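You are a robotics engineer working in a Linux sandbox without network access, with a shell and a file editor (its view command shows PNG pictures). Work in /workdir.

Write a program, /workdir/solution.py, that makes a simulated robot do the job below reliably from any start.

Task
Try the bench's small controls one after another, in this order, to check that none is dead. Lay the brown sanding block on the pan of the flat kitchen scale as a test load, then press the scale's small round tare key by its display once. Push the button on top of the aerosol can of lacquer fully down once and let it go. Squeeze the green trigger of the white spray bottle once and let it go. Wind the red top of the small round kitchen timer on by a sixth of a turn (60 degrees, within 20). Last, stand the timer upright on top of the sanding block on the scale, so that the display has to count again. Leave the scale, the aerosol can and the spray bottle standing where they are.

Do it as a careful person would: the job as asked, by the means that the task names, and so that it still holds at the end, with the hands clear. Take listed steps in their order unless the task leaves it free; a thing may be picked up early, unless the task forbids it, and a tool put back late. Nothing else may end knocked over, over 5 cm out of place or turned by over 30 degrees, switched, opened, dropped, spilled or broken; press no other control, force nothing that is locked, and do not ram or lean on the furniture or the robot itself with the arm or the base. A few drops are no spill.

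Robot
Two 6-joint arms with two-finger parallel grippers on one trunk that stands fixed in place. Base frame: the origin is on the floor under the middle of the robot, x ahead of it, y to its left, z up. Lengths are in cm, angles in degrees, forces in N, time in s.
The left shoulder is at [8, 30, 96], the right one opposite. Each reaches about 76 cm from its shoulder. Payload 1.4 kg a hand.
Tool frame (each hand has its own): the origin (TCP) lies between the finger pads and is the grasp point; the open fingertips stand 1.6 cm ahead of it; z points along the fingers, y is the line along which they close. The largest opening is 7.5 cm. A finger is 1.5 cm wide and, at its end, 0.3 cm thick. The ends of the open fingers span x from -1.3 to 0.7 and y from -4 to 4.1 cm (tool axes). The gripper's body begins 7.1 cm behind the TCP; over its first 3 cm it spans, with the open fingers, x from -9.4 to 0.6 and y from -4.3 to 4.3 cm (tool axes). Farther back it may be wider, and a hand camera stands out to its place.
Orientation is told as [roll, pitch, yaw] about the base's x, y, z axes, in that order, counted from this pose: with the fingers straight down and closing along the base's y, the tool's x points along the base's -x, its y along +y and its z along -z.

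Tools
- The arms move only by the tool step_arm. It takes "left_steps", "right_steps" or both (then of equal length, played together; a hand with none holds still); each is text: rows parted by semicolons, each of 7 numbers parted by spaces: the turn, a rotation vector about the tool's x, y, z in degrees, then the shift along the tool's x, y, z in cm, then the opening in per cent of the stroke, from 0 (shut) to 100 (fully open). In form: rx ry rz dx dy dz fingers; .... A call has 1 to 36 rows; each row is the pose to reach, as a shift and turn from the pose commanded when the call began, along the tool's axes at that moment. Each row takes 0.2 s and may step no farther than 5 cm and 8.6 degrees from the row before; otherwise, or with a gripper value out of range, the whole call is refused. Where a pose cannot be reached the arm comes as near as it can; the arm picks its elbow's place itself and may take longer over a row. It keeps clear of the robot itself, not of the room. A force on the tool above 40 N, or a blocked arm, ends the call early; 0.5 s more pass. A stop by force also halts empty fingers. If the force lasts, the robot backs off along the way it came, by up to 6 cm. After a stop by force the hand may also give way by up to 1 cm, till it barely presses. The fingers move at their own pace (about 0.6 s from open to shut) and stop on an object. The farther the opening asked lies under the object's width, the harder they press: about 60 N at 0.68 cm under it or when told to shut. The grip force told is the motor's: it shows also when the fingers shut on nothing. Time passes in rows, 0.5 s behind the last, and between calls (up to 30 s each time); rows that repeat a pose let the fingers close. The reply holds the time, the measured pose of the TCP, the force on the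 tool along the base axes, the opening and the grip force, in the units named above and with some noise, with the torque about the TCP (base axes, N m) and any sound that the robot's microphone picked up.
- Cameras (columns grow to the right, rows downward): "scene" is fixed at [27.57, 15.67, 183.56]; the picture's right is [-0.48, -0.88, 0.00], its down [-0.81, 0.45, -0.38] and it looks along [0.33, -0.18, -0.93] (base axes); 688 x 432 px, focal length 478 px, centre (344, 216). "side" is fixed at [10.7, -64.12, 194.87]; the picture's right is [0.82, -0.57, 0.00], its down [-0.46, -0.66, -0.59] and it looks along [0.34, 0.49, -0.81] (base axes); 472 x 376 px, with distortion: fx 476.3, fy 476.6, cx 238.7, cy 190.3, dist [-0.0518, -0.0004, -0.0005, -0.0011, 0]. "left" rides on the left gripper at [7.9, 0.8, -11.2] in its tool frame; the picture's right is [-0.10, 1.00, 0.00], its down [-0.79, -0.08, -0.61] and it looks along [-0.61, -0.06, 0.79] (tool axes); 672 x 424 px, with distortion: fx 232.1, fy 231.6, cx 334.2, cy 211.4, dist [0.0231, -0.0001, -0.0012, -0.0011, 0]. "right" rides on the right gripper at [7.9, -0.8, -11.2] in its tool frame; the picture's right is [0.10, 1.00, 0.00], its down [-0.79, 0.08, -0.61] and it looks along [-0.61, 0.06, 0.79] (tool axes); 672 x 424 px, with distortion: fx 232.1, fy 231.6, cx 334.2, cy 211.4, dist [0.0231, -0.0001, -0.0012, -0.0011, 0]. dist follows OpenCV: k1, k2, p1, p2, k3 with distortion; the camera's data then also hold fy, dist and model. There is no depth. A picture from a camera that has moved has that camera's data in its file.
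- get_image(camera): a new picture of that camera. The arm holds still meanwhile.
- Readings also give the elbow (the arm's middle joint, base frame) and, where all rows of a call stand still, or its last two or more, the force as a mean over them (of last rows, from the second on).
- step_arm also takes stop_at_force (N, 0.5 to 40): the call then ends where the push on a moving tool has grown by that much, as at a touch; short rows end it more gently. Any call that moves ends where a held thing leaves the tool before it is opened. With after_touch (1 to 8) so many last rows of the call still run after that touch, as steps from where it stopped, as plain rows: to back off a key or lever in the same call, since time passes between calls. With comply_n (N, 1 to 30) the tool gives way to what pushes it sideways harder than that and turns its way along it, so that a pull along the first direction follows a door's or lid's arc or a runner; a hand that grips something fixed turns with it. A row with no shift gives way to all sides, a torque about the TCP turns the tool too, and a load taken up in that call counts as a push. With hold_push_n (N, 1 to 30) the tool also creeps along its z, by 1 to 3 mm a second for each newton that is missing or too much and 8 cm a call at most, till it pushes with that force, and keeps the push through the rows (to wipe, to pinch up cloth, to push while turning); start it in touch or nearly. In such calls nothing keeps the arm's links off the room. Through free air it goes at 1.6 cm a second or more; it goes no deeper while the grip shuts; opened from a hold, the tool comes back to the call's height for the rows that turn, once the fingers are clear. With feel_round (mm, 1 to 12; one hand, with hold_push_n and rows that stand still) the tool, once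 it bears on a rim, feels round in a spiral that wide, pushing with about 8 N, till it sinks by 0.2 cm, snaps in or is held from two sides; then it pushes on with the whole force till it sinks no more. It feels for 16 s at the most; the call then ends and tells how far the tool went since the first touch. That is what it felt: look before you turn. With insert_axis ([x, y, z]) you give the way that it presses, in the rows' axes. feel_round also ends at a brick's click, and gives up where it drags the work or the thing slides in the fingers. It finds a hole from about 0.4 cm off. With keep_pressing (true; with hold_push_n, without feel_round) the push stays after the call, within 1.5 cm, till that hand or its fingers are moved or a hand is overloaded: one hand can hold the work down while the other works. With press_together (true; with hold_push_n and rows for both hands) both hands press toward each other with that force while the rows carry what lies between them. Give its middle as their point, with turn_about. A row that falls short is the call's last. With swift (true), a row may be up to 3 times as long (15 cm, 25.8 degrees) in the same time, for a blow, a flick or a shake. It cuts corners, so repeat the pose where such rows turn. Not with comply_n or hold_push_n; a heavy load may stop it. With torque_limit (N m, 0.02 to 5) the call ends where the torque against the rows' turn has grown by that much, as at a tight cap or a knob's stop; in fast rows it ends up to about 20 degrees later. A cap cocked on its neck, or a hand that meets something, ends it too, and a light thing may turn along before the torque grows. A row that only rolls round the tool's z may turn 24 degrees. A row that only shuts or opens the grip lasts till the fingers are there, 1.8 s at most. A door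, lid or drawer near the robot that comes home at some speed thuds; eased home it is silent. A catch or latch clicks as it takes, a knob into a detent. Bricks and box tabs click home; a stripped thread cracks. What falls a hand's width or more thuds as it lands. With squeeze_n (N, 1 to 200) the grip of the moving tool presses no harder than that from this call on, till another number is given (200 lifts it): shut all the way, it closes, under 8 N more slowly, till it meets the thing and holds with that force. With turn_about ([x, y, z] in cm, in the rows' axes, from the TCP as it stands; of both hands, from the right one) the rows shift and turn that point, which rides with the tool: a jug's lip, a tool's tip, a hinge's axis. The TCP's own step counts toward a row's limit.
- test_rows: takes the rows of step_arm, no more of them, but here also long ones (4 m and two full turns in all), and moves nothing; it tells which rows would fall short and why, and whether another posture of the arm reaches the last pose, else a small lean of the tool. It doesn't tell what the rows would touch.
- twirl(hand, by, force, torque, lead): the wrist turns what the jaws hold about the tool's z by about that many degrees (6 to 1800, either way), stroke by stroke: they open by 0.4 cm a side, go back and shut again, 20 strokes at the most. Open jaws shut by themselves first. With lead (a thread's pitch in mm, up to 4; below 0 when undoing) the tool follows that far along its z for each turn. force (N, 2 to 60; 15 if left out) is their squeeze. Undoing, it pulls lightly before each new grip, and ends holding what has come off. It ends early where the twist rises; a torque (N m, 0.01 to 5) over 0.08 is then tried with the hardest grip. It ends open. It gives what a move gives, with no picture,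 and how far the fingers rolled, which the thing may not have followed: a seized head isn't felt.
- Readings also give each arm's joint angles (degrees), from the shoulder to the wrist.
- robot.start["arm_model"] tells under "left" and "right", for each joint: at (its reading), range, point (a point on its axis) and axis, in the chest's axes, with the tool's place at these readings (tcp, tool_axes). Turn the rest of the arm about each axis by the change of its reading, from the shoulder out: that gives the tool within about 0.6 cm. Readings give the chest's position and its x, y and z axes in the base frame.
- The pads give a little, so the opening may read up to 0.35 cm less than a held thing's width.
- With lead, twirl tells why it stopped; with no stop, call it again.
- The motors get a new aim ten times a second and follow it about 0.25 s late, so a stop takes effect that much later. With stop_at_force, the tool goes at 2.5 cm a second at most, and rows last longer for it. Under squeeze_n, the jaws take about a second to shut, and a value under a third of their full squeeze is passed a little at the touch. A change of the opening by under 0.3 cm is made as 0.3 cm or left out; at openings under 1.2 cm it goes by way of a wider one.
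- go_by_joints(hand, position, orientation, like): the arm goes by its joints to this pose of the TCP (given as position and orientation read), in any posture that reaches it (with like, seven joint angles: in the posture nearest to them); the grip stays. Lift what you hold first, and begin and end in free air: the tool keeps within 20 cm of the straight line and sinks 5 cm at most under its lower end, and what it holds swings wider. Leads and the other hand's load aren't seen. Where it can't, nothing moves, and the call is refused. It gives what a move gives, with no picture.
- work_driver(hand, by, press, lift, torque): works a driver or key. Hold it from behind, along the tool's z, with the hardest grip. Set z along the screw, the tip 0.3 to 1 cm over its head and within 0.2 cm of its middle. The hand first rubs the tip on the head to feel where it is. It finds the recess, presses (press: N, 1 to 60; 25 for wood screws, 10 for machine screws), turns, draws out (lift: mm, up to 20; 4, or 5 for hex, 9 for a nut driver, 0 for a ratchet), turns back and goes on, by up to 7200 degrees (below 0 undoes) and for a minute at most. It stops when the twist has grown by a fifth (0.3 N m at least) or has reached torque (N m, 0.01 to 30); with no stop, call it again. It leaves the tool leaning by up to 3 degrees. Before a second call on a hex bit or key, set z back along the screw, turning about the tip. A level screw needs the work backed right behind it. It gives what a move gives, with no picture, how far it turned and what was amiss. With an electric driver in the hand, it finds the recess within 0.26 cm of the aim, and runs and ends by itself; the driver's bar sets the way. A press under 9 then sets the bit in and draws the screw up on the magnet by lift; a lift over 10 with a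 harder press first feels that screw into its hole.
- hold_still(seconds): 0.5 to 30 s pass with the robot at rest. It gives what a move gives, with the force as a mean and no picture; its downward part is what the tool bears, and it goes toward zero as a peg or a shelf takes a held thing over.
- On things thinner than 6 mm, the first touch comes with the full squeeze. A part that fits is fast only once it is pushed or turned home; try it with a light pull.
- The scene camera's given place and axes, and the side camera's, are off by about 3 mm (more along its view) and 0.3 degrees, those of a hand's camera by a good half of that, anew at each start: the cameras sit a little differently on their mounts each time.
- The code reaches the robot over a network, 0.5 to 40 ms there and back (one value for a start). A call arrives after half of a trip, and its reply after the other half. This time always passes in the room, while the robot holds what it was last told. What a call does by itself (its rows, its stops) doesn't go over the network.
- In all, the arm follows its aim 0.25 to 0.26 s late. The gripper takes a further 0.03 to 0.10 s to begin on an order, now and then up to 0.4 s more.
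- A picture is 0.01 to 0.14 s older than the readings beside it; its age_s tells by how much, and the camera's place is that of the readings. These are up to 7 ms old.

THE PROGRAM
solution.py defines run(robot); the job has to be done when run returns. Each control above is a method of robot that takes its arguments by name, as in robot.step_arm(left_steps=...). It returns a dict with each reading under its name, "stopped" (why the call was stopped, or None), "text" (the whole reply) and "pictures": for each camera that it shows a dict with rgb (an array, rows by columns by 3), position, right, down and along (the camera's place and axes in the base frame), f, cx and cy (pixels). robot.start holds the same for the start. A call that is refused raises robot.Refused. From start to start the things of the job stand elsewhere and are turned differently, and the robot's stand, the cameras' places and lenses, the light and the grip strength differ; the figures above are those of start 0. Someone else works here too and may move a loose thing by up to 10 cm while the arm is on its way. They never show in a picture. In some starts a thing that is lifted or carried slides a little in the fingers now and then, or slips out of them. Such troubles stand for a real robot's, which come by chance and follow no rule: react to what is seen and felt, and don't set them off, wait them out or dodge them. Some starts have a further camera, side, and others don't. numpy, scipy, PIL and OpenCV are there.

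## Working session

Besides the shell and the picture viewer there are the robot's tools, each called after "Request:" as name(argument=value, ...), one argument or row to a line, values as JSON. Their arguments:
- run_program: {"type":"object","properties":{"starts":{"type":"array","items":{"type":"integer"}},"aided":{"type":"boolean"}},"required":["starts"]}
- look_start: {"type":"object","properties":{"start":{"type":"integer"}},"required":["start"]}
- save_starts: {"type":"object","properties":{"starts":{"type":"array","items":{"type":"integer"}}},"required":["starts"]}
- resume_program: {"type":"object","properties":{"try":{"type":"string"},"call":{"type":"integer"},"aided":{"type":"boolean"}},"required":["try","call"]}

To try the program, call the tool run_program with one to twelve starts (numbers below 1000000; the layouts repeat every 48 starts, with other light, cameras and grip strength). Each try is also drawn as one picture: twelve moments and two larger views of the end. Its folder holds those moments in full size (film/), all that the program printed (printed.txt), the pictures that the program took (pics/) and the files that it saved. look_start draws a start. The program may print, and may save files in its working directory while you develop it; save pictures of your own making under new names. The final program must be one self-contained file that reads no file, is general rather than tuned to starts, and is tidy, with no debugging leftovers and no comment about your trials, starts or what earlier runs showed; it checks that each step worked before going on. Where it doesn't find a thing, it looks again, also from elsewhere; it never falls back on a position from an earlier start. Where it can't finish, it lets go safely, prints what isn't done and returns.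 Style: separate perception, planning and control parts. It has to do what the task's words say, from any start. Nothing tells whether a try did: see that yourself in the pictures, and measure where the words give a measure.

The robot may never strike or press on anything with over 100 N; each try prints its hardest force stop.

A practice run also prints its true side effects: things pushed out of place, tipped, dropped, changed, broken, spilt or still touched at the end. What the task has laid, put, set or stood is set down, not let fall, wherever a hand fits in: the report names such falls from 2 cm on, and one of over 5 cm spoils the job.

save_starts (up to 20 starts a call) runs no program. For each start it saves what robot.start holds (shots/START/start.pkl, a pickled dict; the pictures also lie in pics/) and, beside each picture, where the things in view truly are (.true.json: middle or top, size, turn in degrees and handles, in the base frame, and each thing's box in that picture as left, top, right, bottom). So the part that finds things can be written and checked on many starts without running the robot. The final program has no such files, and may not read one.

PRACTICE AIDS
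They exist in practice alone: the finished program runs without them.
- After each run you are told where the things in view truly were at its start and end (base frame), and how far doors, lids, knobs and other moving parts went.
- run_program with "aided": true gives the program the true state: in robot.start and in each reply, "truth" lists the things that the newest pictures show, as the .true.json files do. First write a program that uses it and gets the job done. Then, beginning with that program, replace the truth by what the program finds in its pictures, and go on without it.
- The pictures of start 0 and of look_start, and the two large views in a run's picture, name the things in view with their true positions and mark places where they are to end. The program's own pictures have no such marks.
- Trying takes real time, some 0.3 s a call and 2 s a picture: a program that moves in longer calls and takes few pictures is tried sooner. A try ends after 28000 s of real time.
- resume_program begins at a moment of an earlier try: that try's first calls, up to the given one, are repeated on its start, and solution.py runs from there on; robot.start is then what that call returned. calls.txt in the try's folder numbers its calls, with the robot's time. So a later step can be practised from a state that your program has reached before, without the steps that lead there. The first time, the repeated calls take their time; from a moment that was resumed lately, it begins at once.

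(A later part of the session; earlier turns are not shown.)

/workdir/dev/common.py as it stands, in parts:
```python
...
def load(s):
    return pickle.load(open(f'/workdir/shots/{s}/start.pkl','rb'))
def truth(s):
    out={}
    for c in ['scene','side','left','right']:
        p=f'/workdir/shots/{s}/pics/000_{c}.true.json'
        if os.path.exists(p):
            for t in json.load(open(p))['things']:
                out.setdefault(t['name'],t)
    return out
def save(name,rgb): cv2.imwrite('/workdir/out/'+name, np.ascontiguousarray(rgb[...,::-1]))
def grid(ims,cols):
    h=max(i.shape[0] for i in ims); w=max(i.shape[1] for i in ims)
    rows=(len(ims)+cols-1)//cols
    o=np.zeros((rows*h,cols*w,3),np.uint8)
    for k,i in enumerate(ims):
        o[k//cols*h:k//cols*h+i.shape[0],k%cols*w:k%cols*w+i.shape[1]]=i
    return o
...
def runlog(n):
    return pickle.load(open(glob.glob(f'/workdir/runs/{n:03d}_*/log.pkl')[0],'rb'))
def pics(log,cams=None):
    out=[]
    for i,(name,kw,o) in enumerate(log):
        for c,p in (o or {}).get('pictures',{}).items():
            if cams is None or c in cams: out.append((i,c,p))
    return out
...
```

View /workdir/start0/pics/000_scene.png

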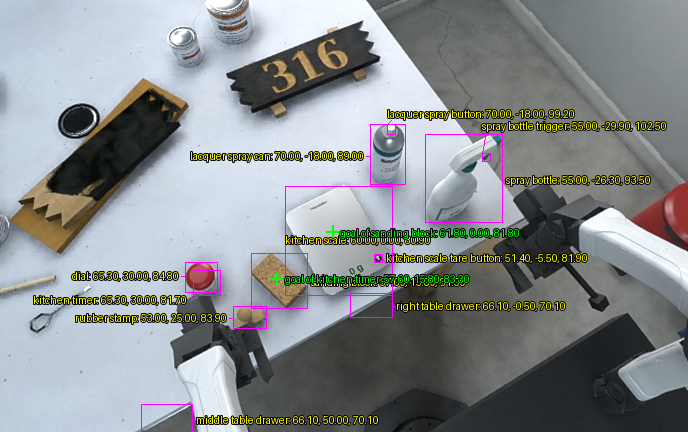

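View /workdir/start0/pics/000_side.png

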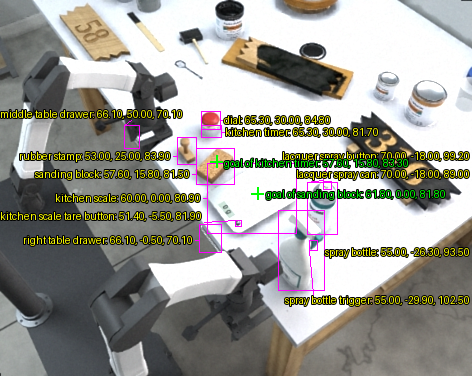

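```bash
cd /workdir; cat dev/e7.py; cat dev/e6.py; python3 - <<'E'
import sys; sys.path.insert(0,'dev')
from common import *
for s in range(48):
    t=truth(s); st=load(s)
    g=lambda n:(t[n]['centre'][:2],t[n]['yaw']) if n in t else None
    print(s,g('kitchen scale')[0],'blk',g('sanding block'),'tim',g('kitchen timer'),'stamp',g('rubber stamp'),np.round(st['left_position']),np.round(st['right_position']))
E
```

```text
def run(robot):
    r=Rec(robot); S=robot.start
    h='right'
    r.watch=lambda o:[T(o,n).get('now') for n in('lacquer spray button',)]+[T(o,n).get(k) for n in('lacquer spray can',) for k in('centre','tilt')]+[(r.q(h)-r.K[h].ik(*r.cmd[h],r.q(h))[0])]
    r.move(h,[28,-18,97],tool(10,5),grip=0,show=False); r.move(h,[34,-12,104],tool(15,30),show=False)
    R=tool(0,38)
    c=np.array(T(S,'lacquer spray button')['centre']); c[2]=99.9; tip=R@[.2,0,1.55]
    r.move(h,[52,-12,106],tool(10,42),show=False)
    p0=c-tip
    r.move(h,p0+[0,0,3],tool(0,42),show=False); r.servo(h,p0+[0,0,1],R); r.pic('right')
    for f in (2,4,5,6,7,8,9,10,11,12,13,14,15,16,17,18):
        a=loaded(r,h,p0,R,[0,0,-f+.66],c); b=loaded(r,h,p0,R,[0,0,-f+.33],c)
        o=r.rows(h,[a,b,loaded(r,h,p0,R,[0,0,-f],c)],hold=0)
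        if o['stopped']: say(o['stopped']); break
        if f in(4,12): r.pic('right')
    r.rows(h,[(p0+[0,0,-1],R),(p0+[0,0,2],R)])
    r.dump()
def run(robot):
    r=Rec(robot); S=robot.start
    h='right'
    r.watch=lambda o:[T(o,n).get('now') for n in('lacquer spray button',)]+[T(o,n).get(k) for n in('lacquer spray can',) for k in('centre','tilt')]
    r.move(h,[32,-20,100],tool(10,25),grip=0,show=False)
    R=tool(-15,87)
    c=np.array(T(S,'lacquer spray button')['centre']); c[2]=99.9; tip=R@[.7,0,-.5]
    r.move(h,[50,-8,105],tool(15,65),show=False); r.move(h,[64,-12,105],R,show=False)
    p0=c-tip
    def ready():
        r.move(h,p0+[0,0,3],R,show=False); r.servo(h,p0+[0,0,1],R); r.pic('right')
    def leave():
        r.rows(h,[(p0+[0,0,-1],R),(p0+[0,0,3],R)])
        r.call('go_by_joints',hand=h,position=list(p0+[0,0,4]),orientation=list(R2rpy(R))); r.cmd[h]=(p0+[0,0,4],R); r.show(h,r.log[-1][2])
    say('one call'); ready()
    r.rows(h,[loaded(r,h,p0,R,[0,0,-f],c) for f in (1,2,3,4)],hold=1); r.pic('right','side')
    r.rows(h,[loaded(r,h,p0,R,[0,0,-f],c) for f in [5,6,7,8,9,10,11,12,13,14,15,16,16,16,16,14,12,10,8,6,4]],hold=1); r.pic('right')
    leave()
    say('small steps'); ready()
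    for f in (3,6,7,8,9,9.5,10,10.5,11,12,13,14,15):
        o=r.rows(h,[loaded(r,h,p0,R,[0,0,-f],c)],hold=0)
        if o['stopped']: say(o['stopped']); break
        if f in(6,9): r.pic('right')
    leave()
    r.dump()
0 [60.0, 0.0] blk ([57.6, 15.8], 18.0) tim ([65.3, 30.0], -104.0) stamp ([53.0, 25.0], -90.0) [40. 30. 89.] [ 31. -30.  88.]
1 [55.0, 5.0] blk ([44.2, 20.7], -6.0) tim ([72.2, 23.0], 24.0) stamp ([48.0, 30.0], -90.0) [40. 30. 89.] [ 31. -30.  88.]
2 [50.0, 5.0] blk ([40.5, 20.4], 0.0) tim ([54.7, 29.4], -49.0) stamp ([43.0, 30.0], -90.0) [40. 30. 88.] [ 50. -30.  87.]
3 [55.0, -5.0] blk ([46.5, 10.3], 173.0) tim ([63.6, 9.6], -100.0) stamp ([48.0, 20.0], -90.0) [39. 30. 89.] [ 31. -30.  88.]
4 [60.0, -5.0] blk ([56.5, 8.9], -173.0) tim ([65.4, 18.6], -18.0) stamp ([53.0, 20.0], -90.0) [40. 30. 88.] [ 30. -30.  88.]
5 [55.0, -5.0] blk ([48.0, 9.0], -90.0) tim ([63.3, 17.6], -6.0) stamp ([48.0, 20.0], -90.0) [40. 30. 88.] [ 30. -30.  88.]
6 [55.0, -5.0] blk ([48.5, 10.8], -16.0) tim ([61.3, 16.0], -33.0) stamp ([48.0, 20.0], -90.0) [40. 30. 88.] [ 31. -30.  88.]
7 [60.0, 5.0] blk ([53.0, 19.0], -90.0) tim ([70.0, 21.1], 94.0) stamp ([53.0, 30.0], -90.0) [40. 30. 89.] [ 40. -30.  89.]
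8 [55.0, 5.0] blk ([48.0, 19.0], -90.0) tim ([64.5, 34.7], 47.0) stamp ([48.0, 30.0], -90.0) [40. 30. 89.] [ 31. -30.  88.]
9 [60.0, 0.0] blk ([49.1, 16.8], -7.0) tim ([69.6, 26.1], -135.0) stamp ([53.0, 25.0], -90.0) [40. 30. 88.] [ 31. -30.  88.]
10 [55.0, 0.0] blk ([43.4, 14.0], -11.0) tim ([62.9, 13.7], 178.0) stamp ([48.0, 25.0], -90.0) [40. 30. 88.] [ 31. -30.  88.]
11 [55.0, -5.0] blk ([46.3, 8.9], 168.0) tim ([57.1, 23.1], 43.0) stamp ([48.0, 20.0], -90.0) [40. 30. 89.] [ 31. -30.  88.]
12 [55.0, 5.0] blk ([48.0, 19.0], -90.0) tim ([62.5, 28.3], 61.0) stamp ([48.0, 30.0], -90.0) [40. 30. 88.] [ 31. -30.  88.]
13 [50.0, -5.0] blk ([45.8, 10.2], -172.0) tim ([58.4, 26.0], -75.0) stamp ([43.0, 20.0], -90.0) [40. 30. 89.] [ 30. -25.  88.]
14 [50.0, 0.0] blk ([43.0, 14.0], -90.0) tim ([57.0, 20.6], -152.0) stamp ([43.0, 25.0], -90.0) [40. 30. 89.] [ 38. -41.  88.]
15 [50.0, 5.0] blk ([46.2, 20.0], 176.0) tim ([60.7, 27.2], 56.0) stamp ([43.0, 30.0], -90.0) [40. 30. 88.] [ 50. -30.  88.]
16 [50.0, -5.0] blk ([38.6, 10.9], 19.0) tim ([58.0, 15.8], -49.0) stamp ([43.0, 20.0], -90.0) [40. 30. 89.] [ 30. -25.  88.]
17 [60.0, 0.0] blk ([50.9, 16.1], -174.0) tim ([67.6, 30.1], 8.0) stamp ([53.0, 25.0], -90.0) [39. 30. 89.] [ 31. -30.  88.]
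18 [55.0, 0.0] blk ([48.0, 14.0], -90.0) tim ([61.9, 24.5], -72.0) stamp ([48.0, 25.0], -90.0) [40. 30. 89.] [ 31. -30.  88.]
19 [55.0, 0.0] blk ([48.0, 14.0], -90.0) tim ([68.4, 14.9], 125.0) stamp ([48.0, 25.0], -90.0) [40. 30. 89.] [ 31. -30.  88.]
20 [55.0, 0.0] blk ([48.2, 15.7], 176.0) tim ([60.2, 17.6], 34.0) stamp ([48.0, 25.0], -90.0) [40. 30. 89.] [ 31. -30.  88.]
21 [50.0, 0.0] blk ([43.0, 14.0], -90.0) tim ([59.2, 27.6], -100.0) stamp ([43.0, 25.0], -90.0) [40. 30. 88.] [ 38. -41.  89.]
22 [60.0, -5.0] blk ([48.4, 9.5], 8.0) tim ([67.2, 23.1], -127.0) stamp ([53.0, 20.0], -90.0) [40. 30. 89.] [ 30. -30.  88.]
23 [60.0, 0.0] blk ([50.0, 15.5], -177.0) tim ([70.9, 21.4], 151.0) stamp ([53.0, 25.0], -90.0) [40. 30. 89.] [ 31. -30.  88.]
24 [60.0, 0.0] blk ([53.2, 16.1], -13.0) tim ([64.9, 28.5], -61.0) stamp ([53.0, 25.0], -90.0) [40. 30. 89.] [ 31. -30.  88.]
25 [55.0, 5.0] blk ([53.1, 20.3], 18.0) tim ([57.3, 32.3], 19.0) stamp ([48.0, 30.0], -90.0) [39. 30. 89.] [ 31. -30.  88.]
26 [60.0, 5.0] blk ([55.4, 19.1], 168.0) tim ([62.5, 37.8], -147.0) stamp ([53.0, 30.0], -90.0) [40. 30. 89.] [ 40. -30.  88.]
27 [60.0, 5.0] blk ([48.6, 20.4], -14.0) tim ([72.2, 21.3], 104.0) stamp ([53.0, 30.0], -90.0) [40. 30. 89.] [ 40. -30.  89.]
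28 [60.0, -5.0] blk ([48.9, 11.0], -14.0) tim ([59.7, 22.4], 16.0) stamp ([53.0, 20.0], -90.0) [39. 30. 89.] [ 31. -30.  88.]
29 [55.0, -5.0] blk ([48.0, 9.0], -90.0) tim ([65.9, 11.6], 25.0) stamp ([48.0, 20.0], -90.0) [40. 30. 89.] [ 31. -30.  88.]
30 [50.0, -5.0] blk ([45.6, 9.0], -2.0) tim ([67.2, 12.9], -176.0) stamp ([43.0, 20.0], -90.0) [40. 30. 89.] [ 30. -25.  88.]
31 [55.0, 0.0] blk ([43.8, 14.4], 18.0) tim ([65.1, 27.6], -28.0) stamp ([48.0, 25.0], -90.0) [40. 30. 88.] [ 31. -30.  88.]
32 [55.0, 0.0] blk ([50.7, 14.4], 6.0) tim ([68.3, 26.3], 103.0) stamp ([48.0, 25.0], -90.0) [40. 30. 89.] [ 30. -30.  88.]
33 [55.0, 0.0] blk ([48.0, 14.0], -90.0) tim ([59.9, 22.7], -81.0) stamp ([48.0, 25.0], -90.0) [40. 30. 89.] [ 31. -30.  88.]
34 [60.0, 0.0] blk ([51.6, 15.1], -8.0) tim ([72.8, 21.4], 104.0) stamp ([53.0, 25.0], -90.0) [40. 30. 89.] [ 31. -30.  88.]
35 [50.0, -5.0] blk ([43.0, 9.0], -90.0) tim ([65.5, 10.2], -12.0) stamp ([43.0, 20.0], -90.0) [40. 30. 89.] [ 30. -24.  88.]
36 [55.0, -5.0] blk ([48.0, 9.0], -90.0) tim ([56.5, 22.7], -26.0) stamp ([48.0, 20.0], -90.0) [40. 30. 89.] [ 31. -30.  88.]
37 [60.0, -5.0] blk ([50.3, 10.4], 160.0) tim ([64.0, 16.7], -80.0) stamp ([53.0, 20.0], -90.0) [40. 30. 89.] [ 31. -30.  88.]
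38 [60.0, 0.0] blk ([55.5, 13.9], 172.0) tim ([66.8, 19.7], 162.0) stamp ([53.0, 25.0], -90.0) [40. 30. 89.] [ 31. -30.  88.]
39 [50.0, -5.0] blk ([41.1, 9.6], 17.0) tim ([65.4, 13.1], -179.0) stamp ([43.0, 20.0], -90.0) [39. 30. 89.] [ 30. -24.  88.]
40 [50.0, 5.0] blk ([38.7, 20.9], -1.0) tim ([51.8, 20.8], 127.0) stamp ([43.0, 30.0], -90.0) [40. 30. 89.] [ 50. -30.  87.]
41 [50.0, 5.0] blk ([43.2, 20.7], -11.0) tim ([58.7, 18.9], -71.0) stamp ([43.0, 30.0], -90.0) [40. 30. 88.] [ 50. -30.  88.]
42 [55.0, -5.0] blk ([48.0, 9.0], -90.0) tim ([71.6, 12.5], -108.0) stamp ([48.0, 20.0], -90.0) [40. 30. 89.] [ 30. -30.  88.]
43 [50.0, 0.0] blk ([39.7, 14.0], 11.0) tim ([60.8, 23.2], -149.0) stamp ([43.0, 25.0], -90.0) [40. 30. 89.] [ 38. -41.  88.]
44 [50.0, 0.0] blk ([43.0, 14.0], -90.0) tim ([59.5, 26.5], 29.0) stamp ([43.0, 25.0], -90.0) [40. 30. 89.] [ 38. -41.  89.]
45 [55.0, -5.0] blk ([48.0, 9.0], -90.0) tim ([70.2, 9.7], -168.0) stamp ([48.0, 20.0], -90.0) [40. 30. 89.] [ 31. -30.  88.]
46 [55.0, 5.0] blk ([50.5, 20.2], -1.0) tim ([67.5, 31.0], -138.0) stamp ([48.0, 30.0], -90.0) [40. 30. 89.] [ 31. -30.  88.]
47 [55.0, -5.0] blk ([48.0, 9.0], -90.0) tim ([70.5, 18.5], 114.0) stamp ([48.0, 20.0], -90.0) [40. 30. 89.] [ 31. -30.  88.]
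```

```bash
cd /workdir; python3 - <<'E'
import sys; sys.path.insert(0,'dev')
from common import *
ims=[]
for n in range(4,14):
    try: L=runlog(n)
    except Exception as e: print(n,e); continue
    P=[(i,c,p) for i,c,p in pics(L,['left','right']) if i>0]
    print(n,[(i,c[0]) for i,c,p in P])
    for i,c,p in P:
        im=cv2.resize(p['rgb'],None,fx=.33,fy=.33,interpolation=cv2.INTER_AREA); cv2.putText(im,f'{n}/{i}',(2,12),0,.45,(255,0,255),1); ims.append(im)
print(len(ims)); save('z.png',grid(ims[:56],7))
E
```

```text
4 [(3, 'l'), (5, 'l'), (7, 'l'), (11, 'l'), (13, 'l'), (16, 'l'), (18, 'l'), (24, 'r'), (28, 'r')]
5 []
6 [(3, 'l'), (8, 'l'), (13, 'l'), (16, 'l'), (18, 'l'), (22, 'l'), (26, 'l'), (30, 'l'), (34, 'l'), (36, 'l'), (39, 'l'), (41, 'l'), (43, 'l')]
7 []
8 []
9 list index out of range
10 [(2, 'l'), (7, 'l'), (11, 'l'), (15, 'l'), (16, 'l'), (22, 'l'), (26, 'l'), (30, 'l'), (38, 'r'), (44, 'r'), (47, 'r'), (56, 'r'), (62, 'r'), (65, 'r'), (74, 'r'), (79, 'r'), (82, 'r'), (84, 'r'), (86, 'r'), (88, 'r'), (90, 'r'), (92, 'r'), (95, 'r')]
11 [(9, 'r'), (29, 'r'), (40, 'r'), (44, 'r')]
12 [(7, 'r'), (9, 'r'), (12, 'r'), (18, 'r'), (21, 'r')]
13 [(9, 'r'), (12, 'r'), (21, 'r')]
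57
```

View /workdir/out/z.png

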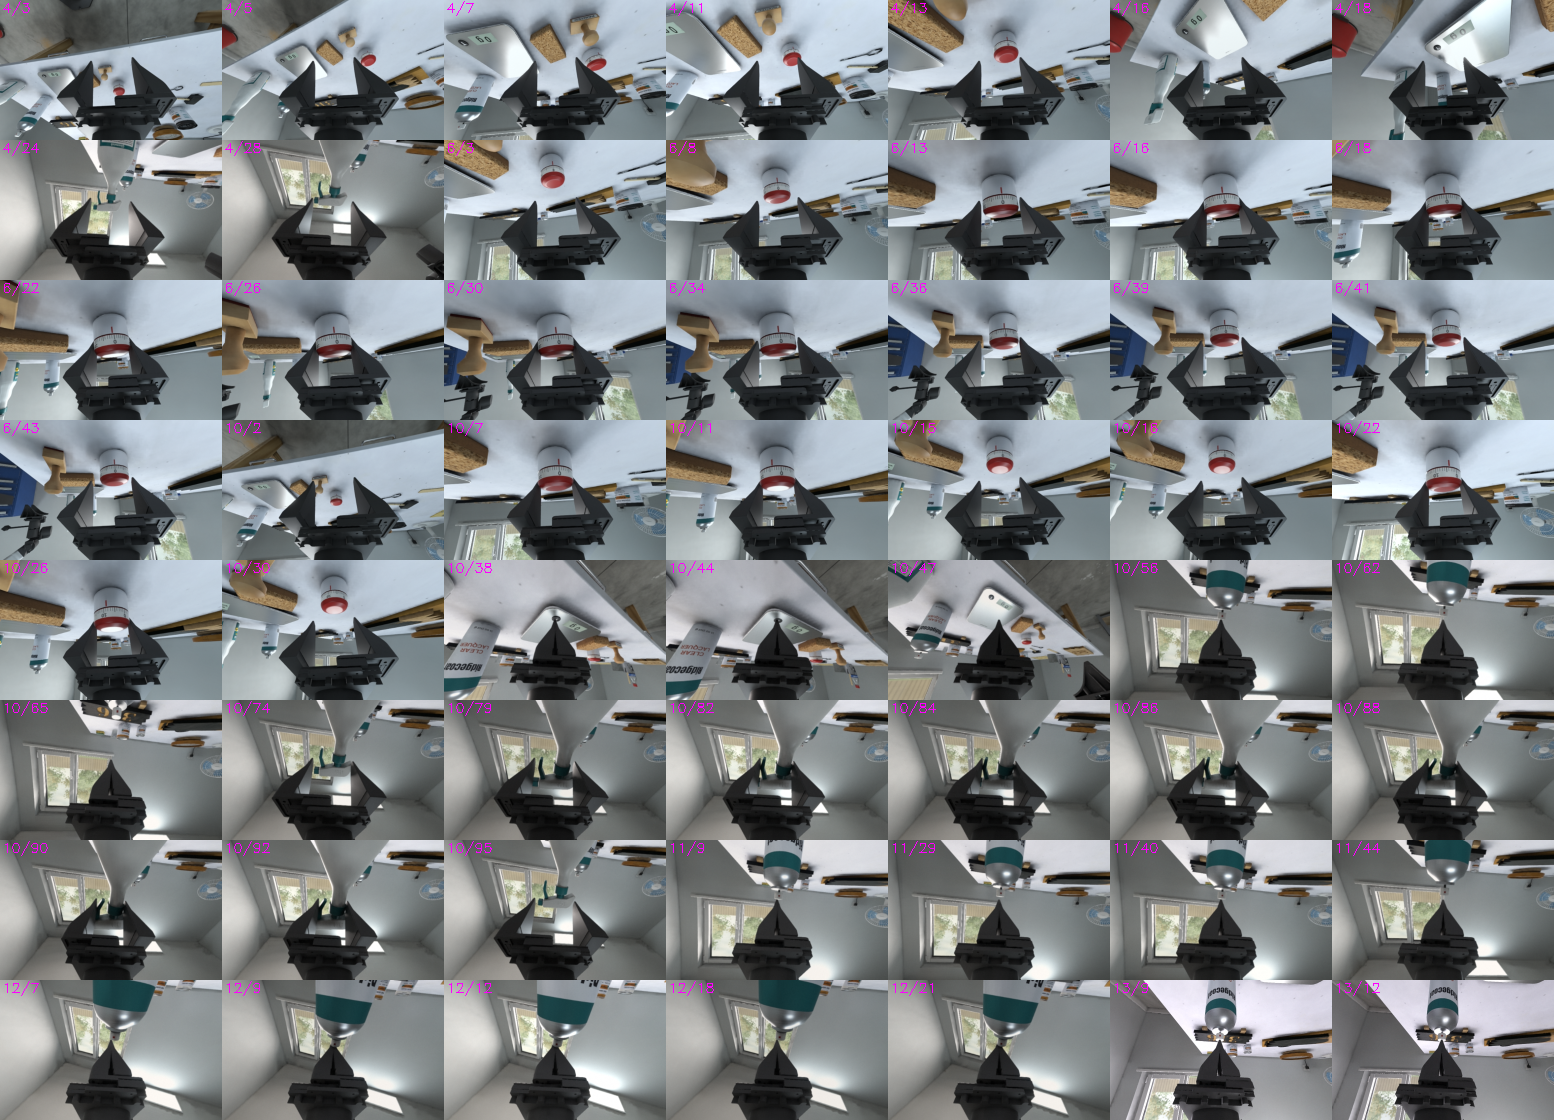

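```bash
cd /workdir; python3 - <<'E'
import sys; sys.path.insert(0,'dev')
from common import *
def g(n,i): 
    L=runlog(n); return list(L[i][2]['pictures'].values())[0]
def cr(n,i,x0,y0,w,h,s):
    im=g(n,i)['rgb'][y0:y0+h,x0:x0+w][::-1,::-1]
    return cv2.resize(im,None,fx=s,fy=s,interpolation=cv2.INTER_CUBIC)
ims=[cr(6,26,0,20,400,260,2),cr(4,7,0,0,400,260,2),cr(4,18,150,0,400,260,2),cr(10,95,170,0,400,260,2)]
save('z.png',grid(ims,2))
E
```

```text
(no output)
```

View /workdir/out/z.png

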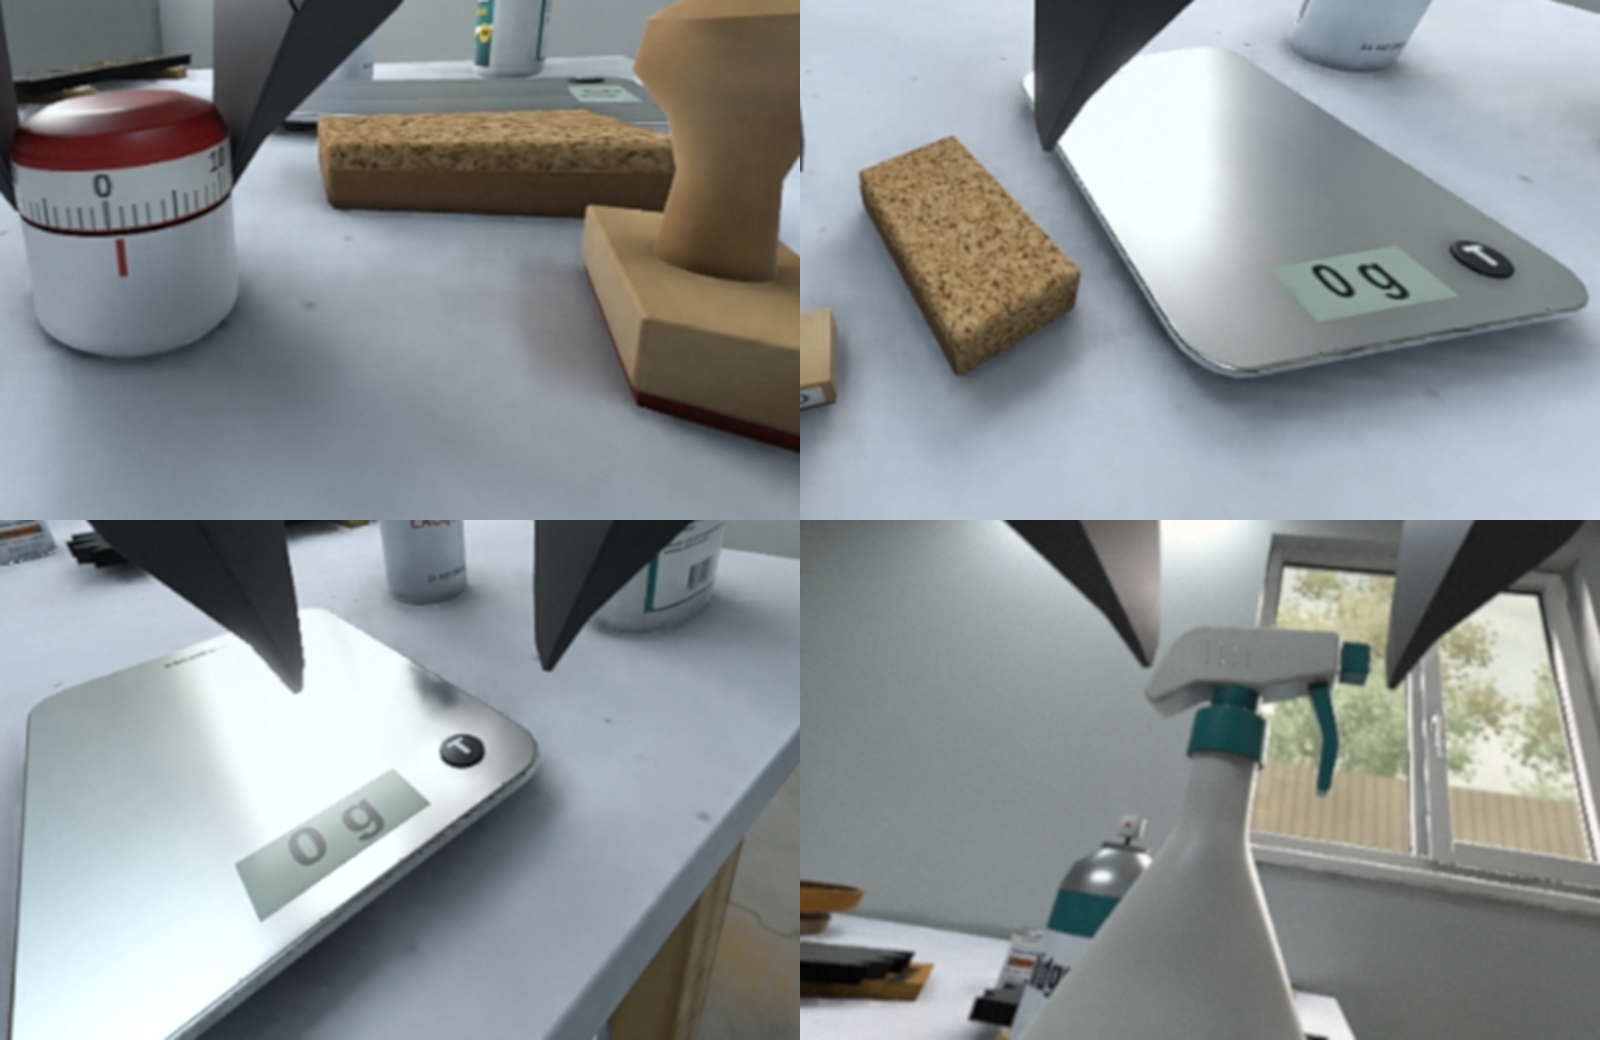

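```bash
mkdir -p /workdir/src; cd /workdir; cat > src/a_head.py <<'E'
"""Bench check: load and tare the scale, try the can and the sprayer, wind the timer.

Lengths are in cm, angles in degrees and forces in N. A pose is a 4 x 4 matrix
in the base frame. The parts are: geometry, the models of the things and of the
hand, perception, planning, control, and last the job itself.
"""
import itertools
from dataclasses import dataclass, field

import cv2
import numpy as np
from scipy.spatial.transform import Rotation

HANDS = ("left", "right")
UP = np.array([0.0, 0.0, 1.0])


class Failure(Exception):
    """A step that cannot be done as things stand."""


# =============================================================================
# Geometry
# =============================================================================

FINGERS_DOWN = np.diag([-1.0, 1.0, -1.0])


def unit(v):
    return v / (np.linalg.norm(v, axis=-1, keepdims=True) + 1e-12)


def dot(a, b):
    return np.sum(a * b, axis=-1)


def wrap(angle):
    return (angle + 180.0) % 360.0 - 180.0


def rotation(vector):
    """Rotation matrix (or matrices) of a rotation vector."""
    return Rotation.from_rotvec(np.array(vector, float), degrees=True).as_matrix()


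def rotation_vector(matrix):
    return Rotation.from_matrix(matrix[..., :3, :3]).as_rotvec(degrees=True)


def pose(position=(0, 0, 0), axes=np.eye(3)):
    result = np.eye(4)
    result[:3, :3], result[:3, 3] = axes, position
    return result


def inverse(a):
    return np.linalg.inv(a)


def transform(a, points):
    return np.asarray(points, float) @ a[:3, :3].T + a[:3, 3]


def shifted(a, by):
    """The pose moved along the base axes."""
    return pose(by) @ a


def turned(a, vector, about):
    """The pose turned by a rotation vector (base axes) about a point."""
    return pose(about, rotation(vector)) @ pose(-np.asarray(about, float)) @ a


def standing(position, yaw):
    return pose(position, rotation(UP * yaw))


def yaw_of(a):
    return np.degrees(np.arctan2(a[1, 0], a[0, 0]))


def lean_of(a):
    return np.degrees(np.arccos(np.clip(a[2, 2], -1, 1)))


def bearing(vector):
    return np.degrees(np.arctan2(vector[1], vector[0]))


def tool_axes(azimuth, tilt):
    """Fingers raised by tilt from straight down toward azimuth, closing level."""
    return rotation(UP * azimuth) @ rotation([0, -tilt, 0]) @ FINGERS_DOWN


E
cat > src/b_models.py <<'E'
# =============================================================================
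# Models of the things (own frame: origin under the middle, z up)
# =============================================================================

BENCH_TOP = 80.0
COLOURS = ("cork", "red", "teal", "dark", "lcd", "plain")


def level(z, half_x, half_y=None, corner=None, x=0.0, y=0.0):
    """A level outline: a circle, or a rectangle with rounded corners."""
    half_y = half_x if half_y is None else half_y
    corner = min(half_x, half_y) if corner is None else corner
    angle = np.radians(np.arange(7.5, 360, 15))
    way = np.c_[np.cos(angle), np.sin(angle)]
    xy = np.sign(way) * [half_x - corner, half_y - corner] + 1.004 * corner * way + [x, y]
    return np.c_[xy, np.full(len(xy), z)]


def loft(*parts):
    """Edges of a closed solid, given as outlines from the bottom up with a colour between each two.

    Each row holds a point on the rim of a coloured face, the rim's direction, the
    normals of the face and of its neighbour, the way out of the face, the length
    that the point stands for, the colour, and whether the neighbour's colour differs.
    """
    outlines, colours = list(parts[::2]), list(parts[1::2])
    shrunk = [o.mean(0) + 1e-3 * (o - o.mean(0)) for o in (outlines[0], outlines[-1])]
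    v = np.array([shrunk[0], *outlines, shrunk[1]])
    colours = [colours[0], *colours, colours[-1]]
    quads = np.stack([v[:-1], np.roll(v[:-1], -1, 1), np.roll(v[1:], -1, 1), v[1:]], 2)
    normals = unit(np.cross(quads[:, :, 2] - quads[:, :, 0], quads[:, :, 3] - quads[:, :, 1]))
    rows = []
    for i, j in np.ndindex(quads.shape[:2]):
        for side, (di, dj) in enumerate([(-1, 0), (0, 1), (1, 0), (0, -1)]):
            if colours[i] is None or not 0 <= i + di < len(quads):
                continue
            normal, other = normals[i, j], normals[i + di, (j + dj) % quads.shape[1]]
            differs = colours[i + di] != colours[i]
            if not differs and normal @ other > 0.9999:
                continue
            a, b = quads[i, j, side], quads[i, j, (side + 1) % 4]
            length = np.linalg.norm(b - a)
            count = int(np.ceil(length / 0.6))
            for k in range(count):
                rows.append([*(a + (b - a) * (k + 0.5) / count), *unit(b - a), *normal, *other,
                             *unit(np.cross(b - a, normal)), length / count,
                             COLOURS.index(colours[i]), differs])
    return np.array(rows)


@dataclass
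class Model:
    edges: list       # what a camera sees of it: lofts
    prisms: list      # what a hand must keep clear of: x, y, half x, half y, corner, bottom, top
    marks: list       # coloured patches to search for: colour, place, width
    symmetry: float   # the turn after which it looks the same; 0 for a round thing

    def __post_init__(self):
        self.edges = np.concatenate(self.edges)


BLOCK_SIZE = np.array([11.0, 6.2, 3.0])
TIMER_RADIUS, TIMER_HEIGHT = 3.1, 6.4
PAN = np.array([1.8, 0.0, 1.8])
TARE_KEY = np.array([-8.6, -5.5, 2.1])
DISPLAY = np.array([-8.6, 0.0, 1.82])
CAN_BUTTON = np.array([0.0, 0.0, 19.9])

MODELS = {
    "block": Model(
        [loft(level(0, 5.5, 3.1, 0.2), "cork", level(2.85, 5.5, 3.1, 0.2), "cork",
              level(3.0, 5.35, 2.95, 0.2))],
        [(0, 0, 5.5, 3.1, 0, 0, 3.0)], [("cork", (0, 0, 2.0), 8.0)], 180),
    "timer": Model(
        [loft(level(0, 2.8), "plain", level(0.4, 3.1), "plain", level(3.3, 3.1), None,
              level(5.0, 3.05), "red", level(5.7, 3.05), "red", level(6.2, 2.6), "red",
              level(6.4, 1.0))],
        [(0, 0, 3.1, 3.1, 3.1, 0, TIMER_HEIGHT)], [("red", (0, 0, 5.8), 6.0)], 0),
    "scale": Model(
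        [loft(level(1.5, 11, 8.5, 2.0), "plain", level(1.8, 11, 8.5, 2.0)),
         loft(level(1.8, 0.9, x=-8.6, y=-5.5), "dark", level(2.05, 0.9, x=-8.6, y=-5.5)),
         loft(level(1.8, 1.2, 3.0, 0.02, x=-8.6), "lcd", level(1.82, 1.2, 3.0, 0.02, x=-8.6))],
        [(0, 0, 11, 8.5, 2.0, 0, 1.8), (-8.6, -5.5, 0.9, 0.9, 0.9, 0, 2.1)],
        [("dark", TARE_KEY, 1.8), ("lcd", DISPLAY, 4.0)], 360),
    "can": Model(
        [loft(level(0, 3.3), "plain", level(13, 3.3), "teal", level(15.3, 3.3), "plain",
              level(17, 2.4), "plain", level(18, 1.5))],
        [(0, 0, 3.3, 3.3, 3.3, 0, 17.0), (0, 0, 2.3, 2.3, 2.3, 0, 18.0), (0, 0, 0.7, 0.7, 0.7, 0, 19.9)],
        [("teal", (0, 0, 14.5), 4.0)], 0),
    "bottle": Model(
        [loft(level(20.7, 1.7), "teal", level(22.7, 1.7))],
        [(0, 0, 2.9, 5.0, 2.5, 0, 20.0), (0, -1.1, 1.5, 5.0, 1, 20, 27)],
        [("teal", (0, 0, 21.7), 3.0)], 360),
    "stamp": Model(
        [loft(level(0.3, 1.5, 3.1, 0.1), "cork", level(2.3, 1.5, 3.1, 0.1))],
        [(0, 0, 1.5, 3.1, 0, 0, 2.3), (0, 0, 1.6, 1.6, 1.6, 0, 7.8)],
        [("cork", (0, 0, 3.5), 5.0)], 180),
}


E
cat > src/c_perc.py <<'E'
# =============================================================================
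# Perception
# =============================================================================

def ramp(value, low, high):
    return np.clip((value - low) / (high - low), 0, 1)


def colour_maps(rgb):
    """For each of COLOURS, how strongly each pixel shows it; "plain" is the log brightness."""
    image = cv2.GaussianBlur(rgb.astype(np.float32), (0, 0), 0.6)
    pixels = image[::3, ::3].reshape(-1, 3)
    pixels = pixels[(pixels.max(1) < 250) & (pixels.min(1) > 0.7 * pixels.max(1))]
    white = np.median(pixels[pixels.sum(1) >= np.median(pixels.sum(1))], axis=0)
    red, green, blue = np.moveaxis(image / white, -1, 0)
    grey = (red + green + blue) / 3
    norm = grey + 0.06
    around = cv2.morphologyEx(grey, cv2.MORPH_CLOSE, np.ones((35, 35), np.uint8))
    return np.stack([
        ramp(np.minimum(green - blue, 2 * (red - green)) / norm, 0.06, 0.30),
        ramp((red - 2 * green + blue) / norm, 0.15, 0.75) * ramp((red - blue) / norm, 0.0, 0.2),
        ramp((np.minimum(green, 1.2 * blue) - red) / norm, 0.12, 0.50),
        ramp(1 - grey / (around + 0.02), 0.15, 0.65),
        ramp((green - (red + blue) / 2) / norm, 0.015, 0.085),
        2.5 * np.log(norm)]).astype(np.float32)


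class View:
    """A picture, its camera, and the balls (centre, radius) of the robot that hide things in it."""

    def __init__(self, picture, balls, pivot=None):
        self.rgb = picture["rgb"]
        self.maps = colour_maps(self.rgb)
        axes = np.array([picture["right"], picture["down"], picture["along"]], float).T
        self.camera = pose(picture["position"], Rotation.from_matrix(axes).as_matrix())
        self.focal = np.array([picture["f"], picture.get("fy", picture["f"])])
        self.centre = np.array([picture["cx"], picture["cy"]])
        self.distortion = np.array(picture.get("dist", np.zeros(5)), float)
        self.balls = np.c_[transform(inverse(self.camera), balls[:, :3]), balls[:, 3]]

    @property
    def eye(self):
        return self.camera[:3, 3]

    def project(self, points):
        local = (points - self.eye) @ self.camera[:3, :3]
        depth = np.maximum(local[..., 2], 1e-3)
        x, y = np.clip(local[..., 0] / depth, -3, 3), np.clip(local[..., 1] / depth, -3, 3)
        k1, k2, p1, p2, k3 = self.distortion
        r2 = x * x + y * y
        gain = 1 + r2 * (k1 + r2 * (k2 + r2 * k3))
        bent = np.stack([x * gain + 2 * p1 * x * y + p2 * (r2 + 2 * x * x),
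                         y * gain + 2 * p2 * x * y + p1 * (r2 + 2 * y * y)], -1)
        return np.where(r2[..., None] < 4, bent * self.focal + self.centre, -1e3)

    def at_height(self, pixel, z):
        """Where the ray through a pixel meets a level plane, or None."""
        flat = np.array([[(pixel - self.centre) / self.focal]])
        ray = self.camera[:3, :3] @ [*cv2.undistortPoints(flat, np.eye(3), self.distortion)[0, 0], 1]
        reach = (z - self.eye[2]) / ray[2]
        return self.eye + reach * ray if reach > 0 else None

    def shows(self, points):
        """Which points lie in the picture and not behind the robot."""
        pixels = self.project(points)
        inside = np.all((pixels > 3) & (pixels < np.array(self.rgb.shape[1::-1]) - 4), axis=-1)
        local = (points - self.eye) @ self.camera[:3, :3]
        along = unit(local) @ self.balls[:, :3].T
        aside = dot(self.balls[:, :3], self.balls[:, :3]) - along ** 2
        before = (along > 0) & (along < np.linalg.norm(local, axis=-1, keepdims=True))
        return inside & ~np.any(before & (aside < self.balls[:, 3] ** 2), axis=-1)

    def sample(self, colour, points):
        """The colour maps (one index for each point) read at the points."""
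        height, width = self.maps.shape[1:]
        pixels = np.clip(self.project(points), 0, [width - 1.001, height - 1.001])
        u, v = np.moveaxis(pixels.astype(int), -1, 0)
        a, b = np.moveaxis(pixels % 1, -1, 0)
        m = self.maps
        return ((m[colour, v, u] * (1 - a) + m[colour, v, u + 1] * a) * (1 - b)
                + (m[colour, v + 1, u] * (1 - a) + m[colour, v + 1, u + 1] * a) * b)


class Contour:
    """The edges that a thing at a pose would show in a view."""

    def __init__(self, view, name, place):
        edges = MODELS[name].edges
        sight = transform(inverse(place), view.eye) - edges[:, :3]
        facing, other_facing = dot(edges[:, 6:9], sight) > 0, dot(edges[:, 9:12], sight) > 0
        edges = edges[facing & (~other_facing | (edges[:, 17] > 0))]
        points = transform(place, edges[:, :3])
        across = np.cross(edges[:, 3:6] @ place[:3, :3].T, unit(points - view.eye))
        across *= np.sign(dot(across, edges[:, 12:15] @ place[:3, :3].T))[:, None]
        pixel = np.linalg.norm(points - view.eye, axis=1) / view.focal[0]
        pixel *= (unit(points - view.eye) @ view.camera[:3, 2]).clip(0.4) ** 1.5
        length = edges[:, 15] * np.linalg.norm(across, axis=1) / pixel
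        seen = view.shows(points)
        self.share_seen = length[seen].sum() / (length.sum() + 1e-9)
        self.points, self.outward = points[seen], unit(across[seen])
        self.pixel, self.length = pixel[seen], length[seen]
        self.colour = edges[seen, 16].astype(int)
        self.plain = self.colour == COLOURS.index("plain")

    def contrast(self, view, gap, points=None):
        """How much more of its colour lies gap pixels inside each edge than outside it."""
        points = self.points if points is None else points
        step = self.outward * (gap * self.pixel)[:, None]
        fall = view.sample(self.colour, points - step) - view.sample(self.colour, points + step)
        return np.where(self.plain, np.abs(fall), fall).clip(0, 0.8)

    def search(self, view, reach):
        """Offset (pixels, outward) and strength of the likeliest edge near each point."""
        offsets = np.arange(-reach - 3, reach + 4.0)
        steps = offsets[None, :, None] * (self.outward * self.pixel[:, None])[:, None]
        line = view.sample(self.colour[:, None], self.points[:, None] + steps)
        fall = 0.6 * (line[:, 1:-3] - line[:, 3:-1]) + 0.4 * (line[:, :-4] - line[:, 4:])
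        fall = np.where(self.plain[:, None], np.abs(fall), fall)
        offsets, before, here, after = offsets[3:-3], fall[:, :-2], fall[:, 1:-1], fall[:, 2:]
        peaks = np.where((here >= before) & (here > after), here.clip(0, 0.8), 0)
        best = np.argmax(peaks * np.exp(-0.5 * (offsets / reach) ** 2), axis=1)
        pick = np.arange(len(best)), best
        bend = np.minimum(before[pick] - 2 * here[pick] + after[pick], -1e-6)
        fine = np.clip(0.5 * (before[pick] - after[pick]) / bend, -0.5, 0.5)
        return offsets[best] + fine, ramp(peaks[pick], 0.08, 0.35)

    def support(self, view):
        """The share of the contour that the picture bears out, each colour counting alike."""
        if self.length.sum() < 10:
            return 0.0
        offset, strength = self.search(view, 3)
        good = strength * ramp(-np.abs(offset), -2.5, -1.2) * self.length
        colours = [self.colour == c for c in np.unique(self.colour)]
        weights = [min(self.length[c].sum(), 20.0) for c in colours]
        return float(np.average([good[c].sum() / (self.length[c].sum() + 1e-9) for c in colours],
                                weights=np.add(weights, 1e-9)))


def nudged(a, change, about):
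    return shifted(turned(a, change[3:], about), change[:3])


def levers(points, outward, about):
    """How far points move outward for a shift (cm) and a turn (degrees) about a point."""
    return np.c_[outward, np.radians(np.cross(points - about, outward))]


def refine(view, places, doubts, camera_doubt=None, pivot=None, reaches=(8, 5, 3, 3)):
    """Fits the things' poses, and with camera_doubt the camera's too, to the edges in a view.

    A doubt holds six standard deviations: shift along and turn about the base axes.
    The camera, turning about pivot, is corrected in place; the poses are returned.
    """
    names = list(places)
    start_camera, fitted = view.camera, dict(places)
    camera_doubt = np.full(6, 1e-4) if camera_doubt is None else camera_doubt
    pivot = view.eye if pivot is None else pivot
    prior = np.concatenate([camera_doubt, *[doubts[n] for n in names]]) ** -2.0
    change = np.zeros(len(prior))
    for reach in reaches:
        rows, offsets, weights = [], [], []
        for k, name in enumerate(names, 1):
            contour = Contour(view, name, fitted[name])
            offset, strength = contour.search(view, reach)
            row = np.zeros((len(offset), len(prior)))
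            row[:, :6] = -levers(contour.points, contour.outward, pivot + change[:3])
            row[:, 6 * k:6 * k + 6] = levers(contour.points, contour.outward, fitted[name][:3, 3])
            rows.append(row / contour.pixel[:, None])
            offsets.append(offset)
            weights.append(strength * contour.length * np.where(contour.plain, 0.08, 0.25))
        rows, offsets, weights = map(np.concatenate, (rows, offsets, weights))
        step = np.zeros(len(prior))
        for tolerance in np.geomspace(reach, max(reach / 4, 0.8), 5):
            w = weights / (1 + ((offsets - rows @ step) / tolerance) ** 2) ** 2
            step = np.linalg.solve((rows.T * w) @ rows + np.diag(prior),
                                   (rows.T * w) @ offsets - prior * change)
        change += step
        view.camera = nudged(start_camera, change[:6], pivot)
        fitted = {name: nudged(places[name], change[6 * k:6 * k + 6], places[name][:3, 3])
                  for k, name in enumerate(names, 1)}
    return fitted


def aim_camera(view, places, span):
    """Turns the view's camera, by up to span, to where the things' contours fit best."""
    contours = [Contour(view, name, place) for name, place in places.items()]
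    grid = np.array(list(itertools.product(np.arange(-span, span + 0.1, 1.5), repeat=3)))
    turns = rotation(-grid)
    score = -0.02 * np.linalg.norm(grid, axis=1)
    for contour in contours:
        if contour.length.sum() > 20:
            points = (contour.points - view.eye) @ turns.transpose(0, 2, 1) + view.eye
            weight = contour.length * np.where(contour.plain, 0.3, 1.0)
            score += contour.contrast(view, 4, points) @ weight / np.sqrt(weight.sum())
    view.camera = turned(view.camera, grid[np.argmax(score)], view.eye)


E
cat > dev/build.py <<'E'
import sys,glob
def source(parts='abcdefg'):
    return ''.join(open(f).read() for f in sorted(glob.glob('/workdir/src/[a-z]_*.py')) if f.split('/')[-1][0] in parts)
if __name__=='__main__':
    s=source(sys.argv[1] if len(sys.argv)>1 else 'abcdefg')
    for f in sys.argv[2:]: s+='\n\n'+open(f).read()
    open('/workdir/solution.py','w').write(s); print(len(s.splitlines()),'lines')
E
cat > dev/lib.py <<'E'
import sys; sys.path.insert(0,'/workdir/dev')
from common import *
import common
from build import source
exec(compile(source(),'solution','exec'))
np.set_printoptions(precision=2,suppress=True,linewidth=200)
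NAMES={'block':('sanding block',0),'timer':('kitchen timer',-90),'scale':('kitchen scale',90),'can':('lacquer spray can',90),'bottle':('spray bottle',-90),'stamp':('rubber stamp',90)}
def true_places(things):
    if not isinstance(things,dict): things={t['name']:t for t in things}
    out={}
    for n,(k,dy) in NAMES.items():
        if k in things:
            t=things[k]; out[n]=standing([*t['centre'][:2],t['foot_top_z'][0]],t['yaw']+dy)
    return out
def read_pose(o,h): return pose(o[h+'_position'],Rotation.from_euler('xyz',o[h+'_orientation'],degrees=True).as_matrix()@FINGERS_DOWN)
def draw(view,places,S=2,rgb=None):
    im=cv2.resize(view.rgb if rgb is None else rgb,None,fx=S,fy=S,interpolation=cv2.INTER_CUBIC)
    for n,p in places.items():
        c=Contour(view,n,p)
        if not len(c.points): continue
        off,st=c.search(view,3)
        for uv,o,s in zip((view.project(c.points)+.5)*S-.5,off,st):
            cv2.circle(im,tuple((uv*16).astype(int)),12,(0,255,0) if s>.3 and abs(o)<1.5 else (255,0,255),-1,cv2.LINE_AA,4)
    return im
def hand_views(n):
    L=runlog(n); last={}
    for i,(name,kw,o) in enumerate(L):
        if not o: continue
        last.update({k:v for k,v in o.items() if k!='pictures'})
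        for c,p in o.get('pictures',{}).items(): yield i,c,p,dict(last)
NOBALL=np.array([[0,0,-100,1.]])
E
python3 - <<'E'
import sys; sys.path.insert(0,'/workdir/dev')
from lib import *
import time
for n,m in MODELS.items(): print(n,m.edges.shape)
P0=true_places(truth(0))
ims=[]
for i,c,p,last in hand_views(4):
    if c in HANDS and i>0:
        t=time.time()
        v=View(p,NOBALL); c0=v.camera; H=read_pose(last,c)
        pl={k:P0[k] for k in('block','scale','timer','can','bottle','stamp')}
        aim_camera(v,pl,7.5); t1=time.time()
        refine(v,pl,{k:np.full(6,.01) for k in pl},np.r_[2,2,2,5,5,5],H[:3,3],(12,8,5,3,3))
        E=inverse(H)@v.camera@inverse(c0)@H
        print(i,c,E[:3,3],rotation_vector(E),{k:round(Contour(v,k,P0[k]).support(v),2) for k in pl},round(t1-t,2),round(time.time()-t1,2))
        ims.append(draw(v,pl,1))
save('z.png',grid(ims[1:7],2))
E
```

```text
block (744, 18)
timer (1152, 18)
scale (944, 18)
can (2016, 18)
bottle (288, 18)
stamp (400, 18)
3 left [-0.05  0.11 -0.15] [-0.28  1.84  4.11] {'block': 0.32, 'scale': 0.85, 'timer': 0.59, 'can': 0.64, 'bottle': 0.0, 'stamp': 0.36} 0.3 0.04
5 left [ 0.34 -0.35 -0.16] [-1.24  1.95  3.4 ] {'block': 0.89, 'scale': 0.9, 'timer': 0.64, 'can': 0.32, 'bottle': 0.6, 'stamp': 0.32} 0.25 0.03
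7 left [0.03 0.23 0.14] [-1.04  2.01  4.51] {'block': 0.7, 'scale': 0.91, 'timer': 0.45, 'can': 0.67, 'bottle': 0.0, 'stamp': 0.35} 0.22 0.03
11 left [ 2.7  -0.34  0.9 ] [-2.14  4.36  3.67] {'block': 0.76, 'scale': 0.84, 'timer': 0.5, 'can': 0.47, 'bottle': 0.0, 'stamp': 0.61} 0.11 0.03
13 left [-0.46  0.19 -0.2 ] [0.96 2.04 4.94] {'block': 1.0, 'scale': 0.77, 'timer': 0.32, 'can': 0.23, 'bottle': 0.0, 'stamp': 0.0} 0.08 0.03
16 left [1.54 0.19 1.05] [-0.58  4.11  4.56] {'block': 1.0, 'scale': 0.91, 'timer': 0.0, 'can': 0.38, 'bottle': 0.48, 'stamp': 0.0} 0.16 0.03
18 left [-0.09  0.47  0.16] [-0.22  0.18  4.42] {'block': 0.85, 'scale': 0.72, 'timer': 0.0, 'can': 0.45, 'bottle': 0.05, 'stamp': 0.0} 0.15 0.03
24 right [ 0.41 -0.16  0.18] [-1.36 -0.68 -1.1 ] {'block': 0.8, 'scale': 0.94, 'timer': 0.0, 'can': 0.47, 'bottle': 0.45, 'stamp': 0.0} 0.11 0.03
28 right [ 2.45 -0.23 -3.85] [ 0.64 -5.16  0.53] {'block': 0.0, 'scale': 0.0, 'timer': 0.0, 'can': 0.4, 'bottle': 0.45, 'stamp': 0.0} 0.06 0.02
```

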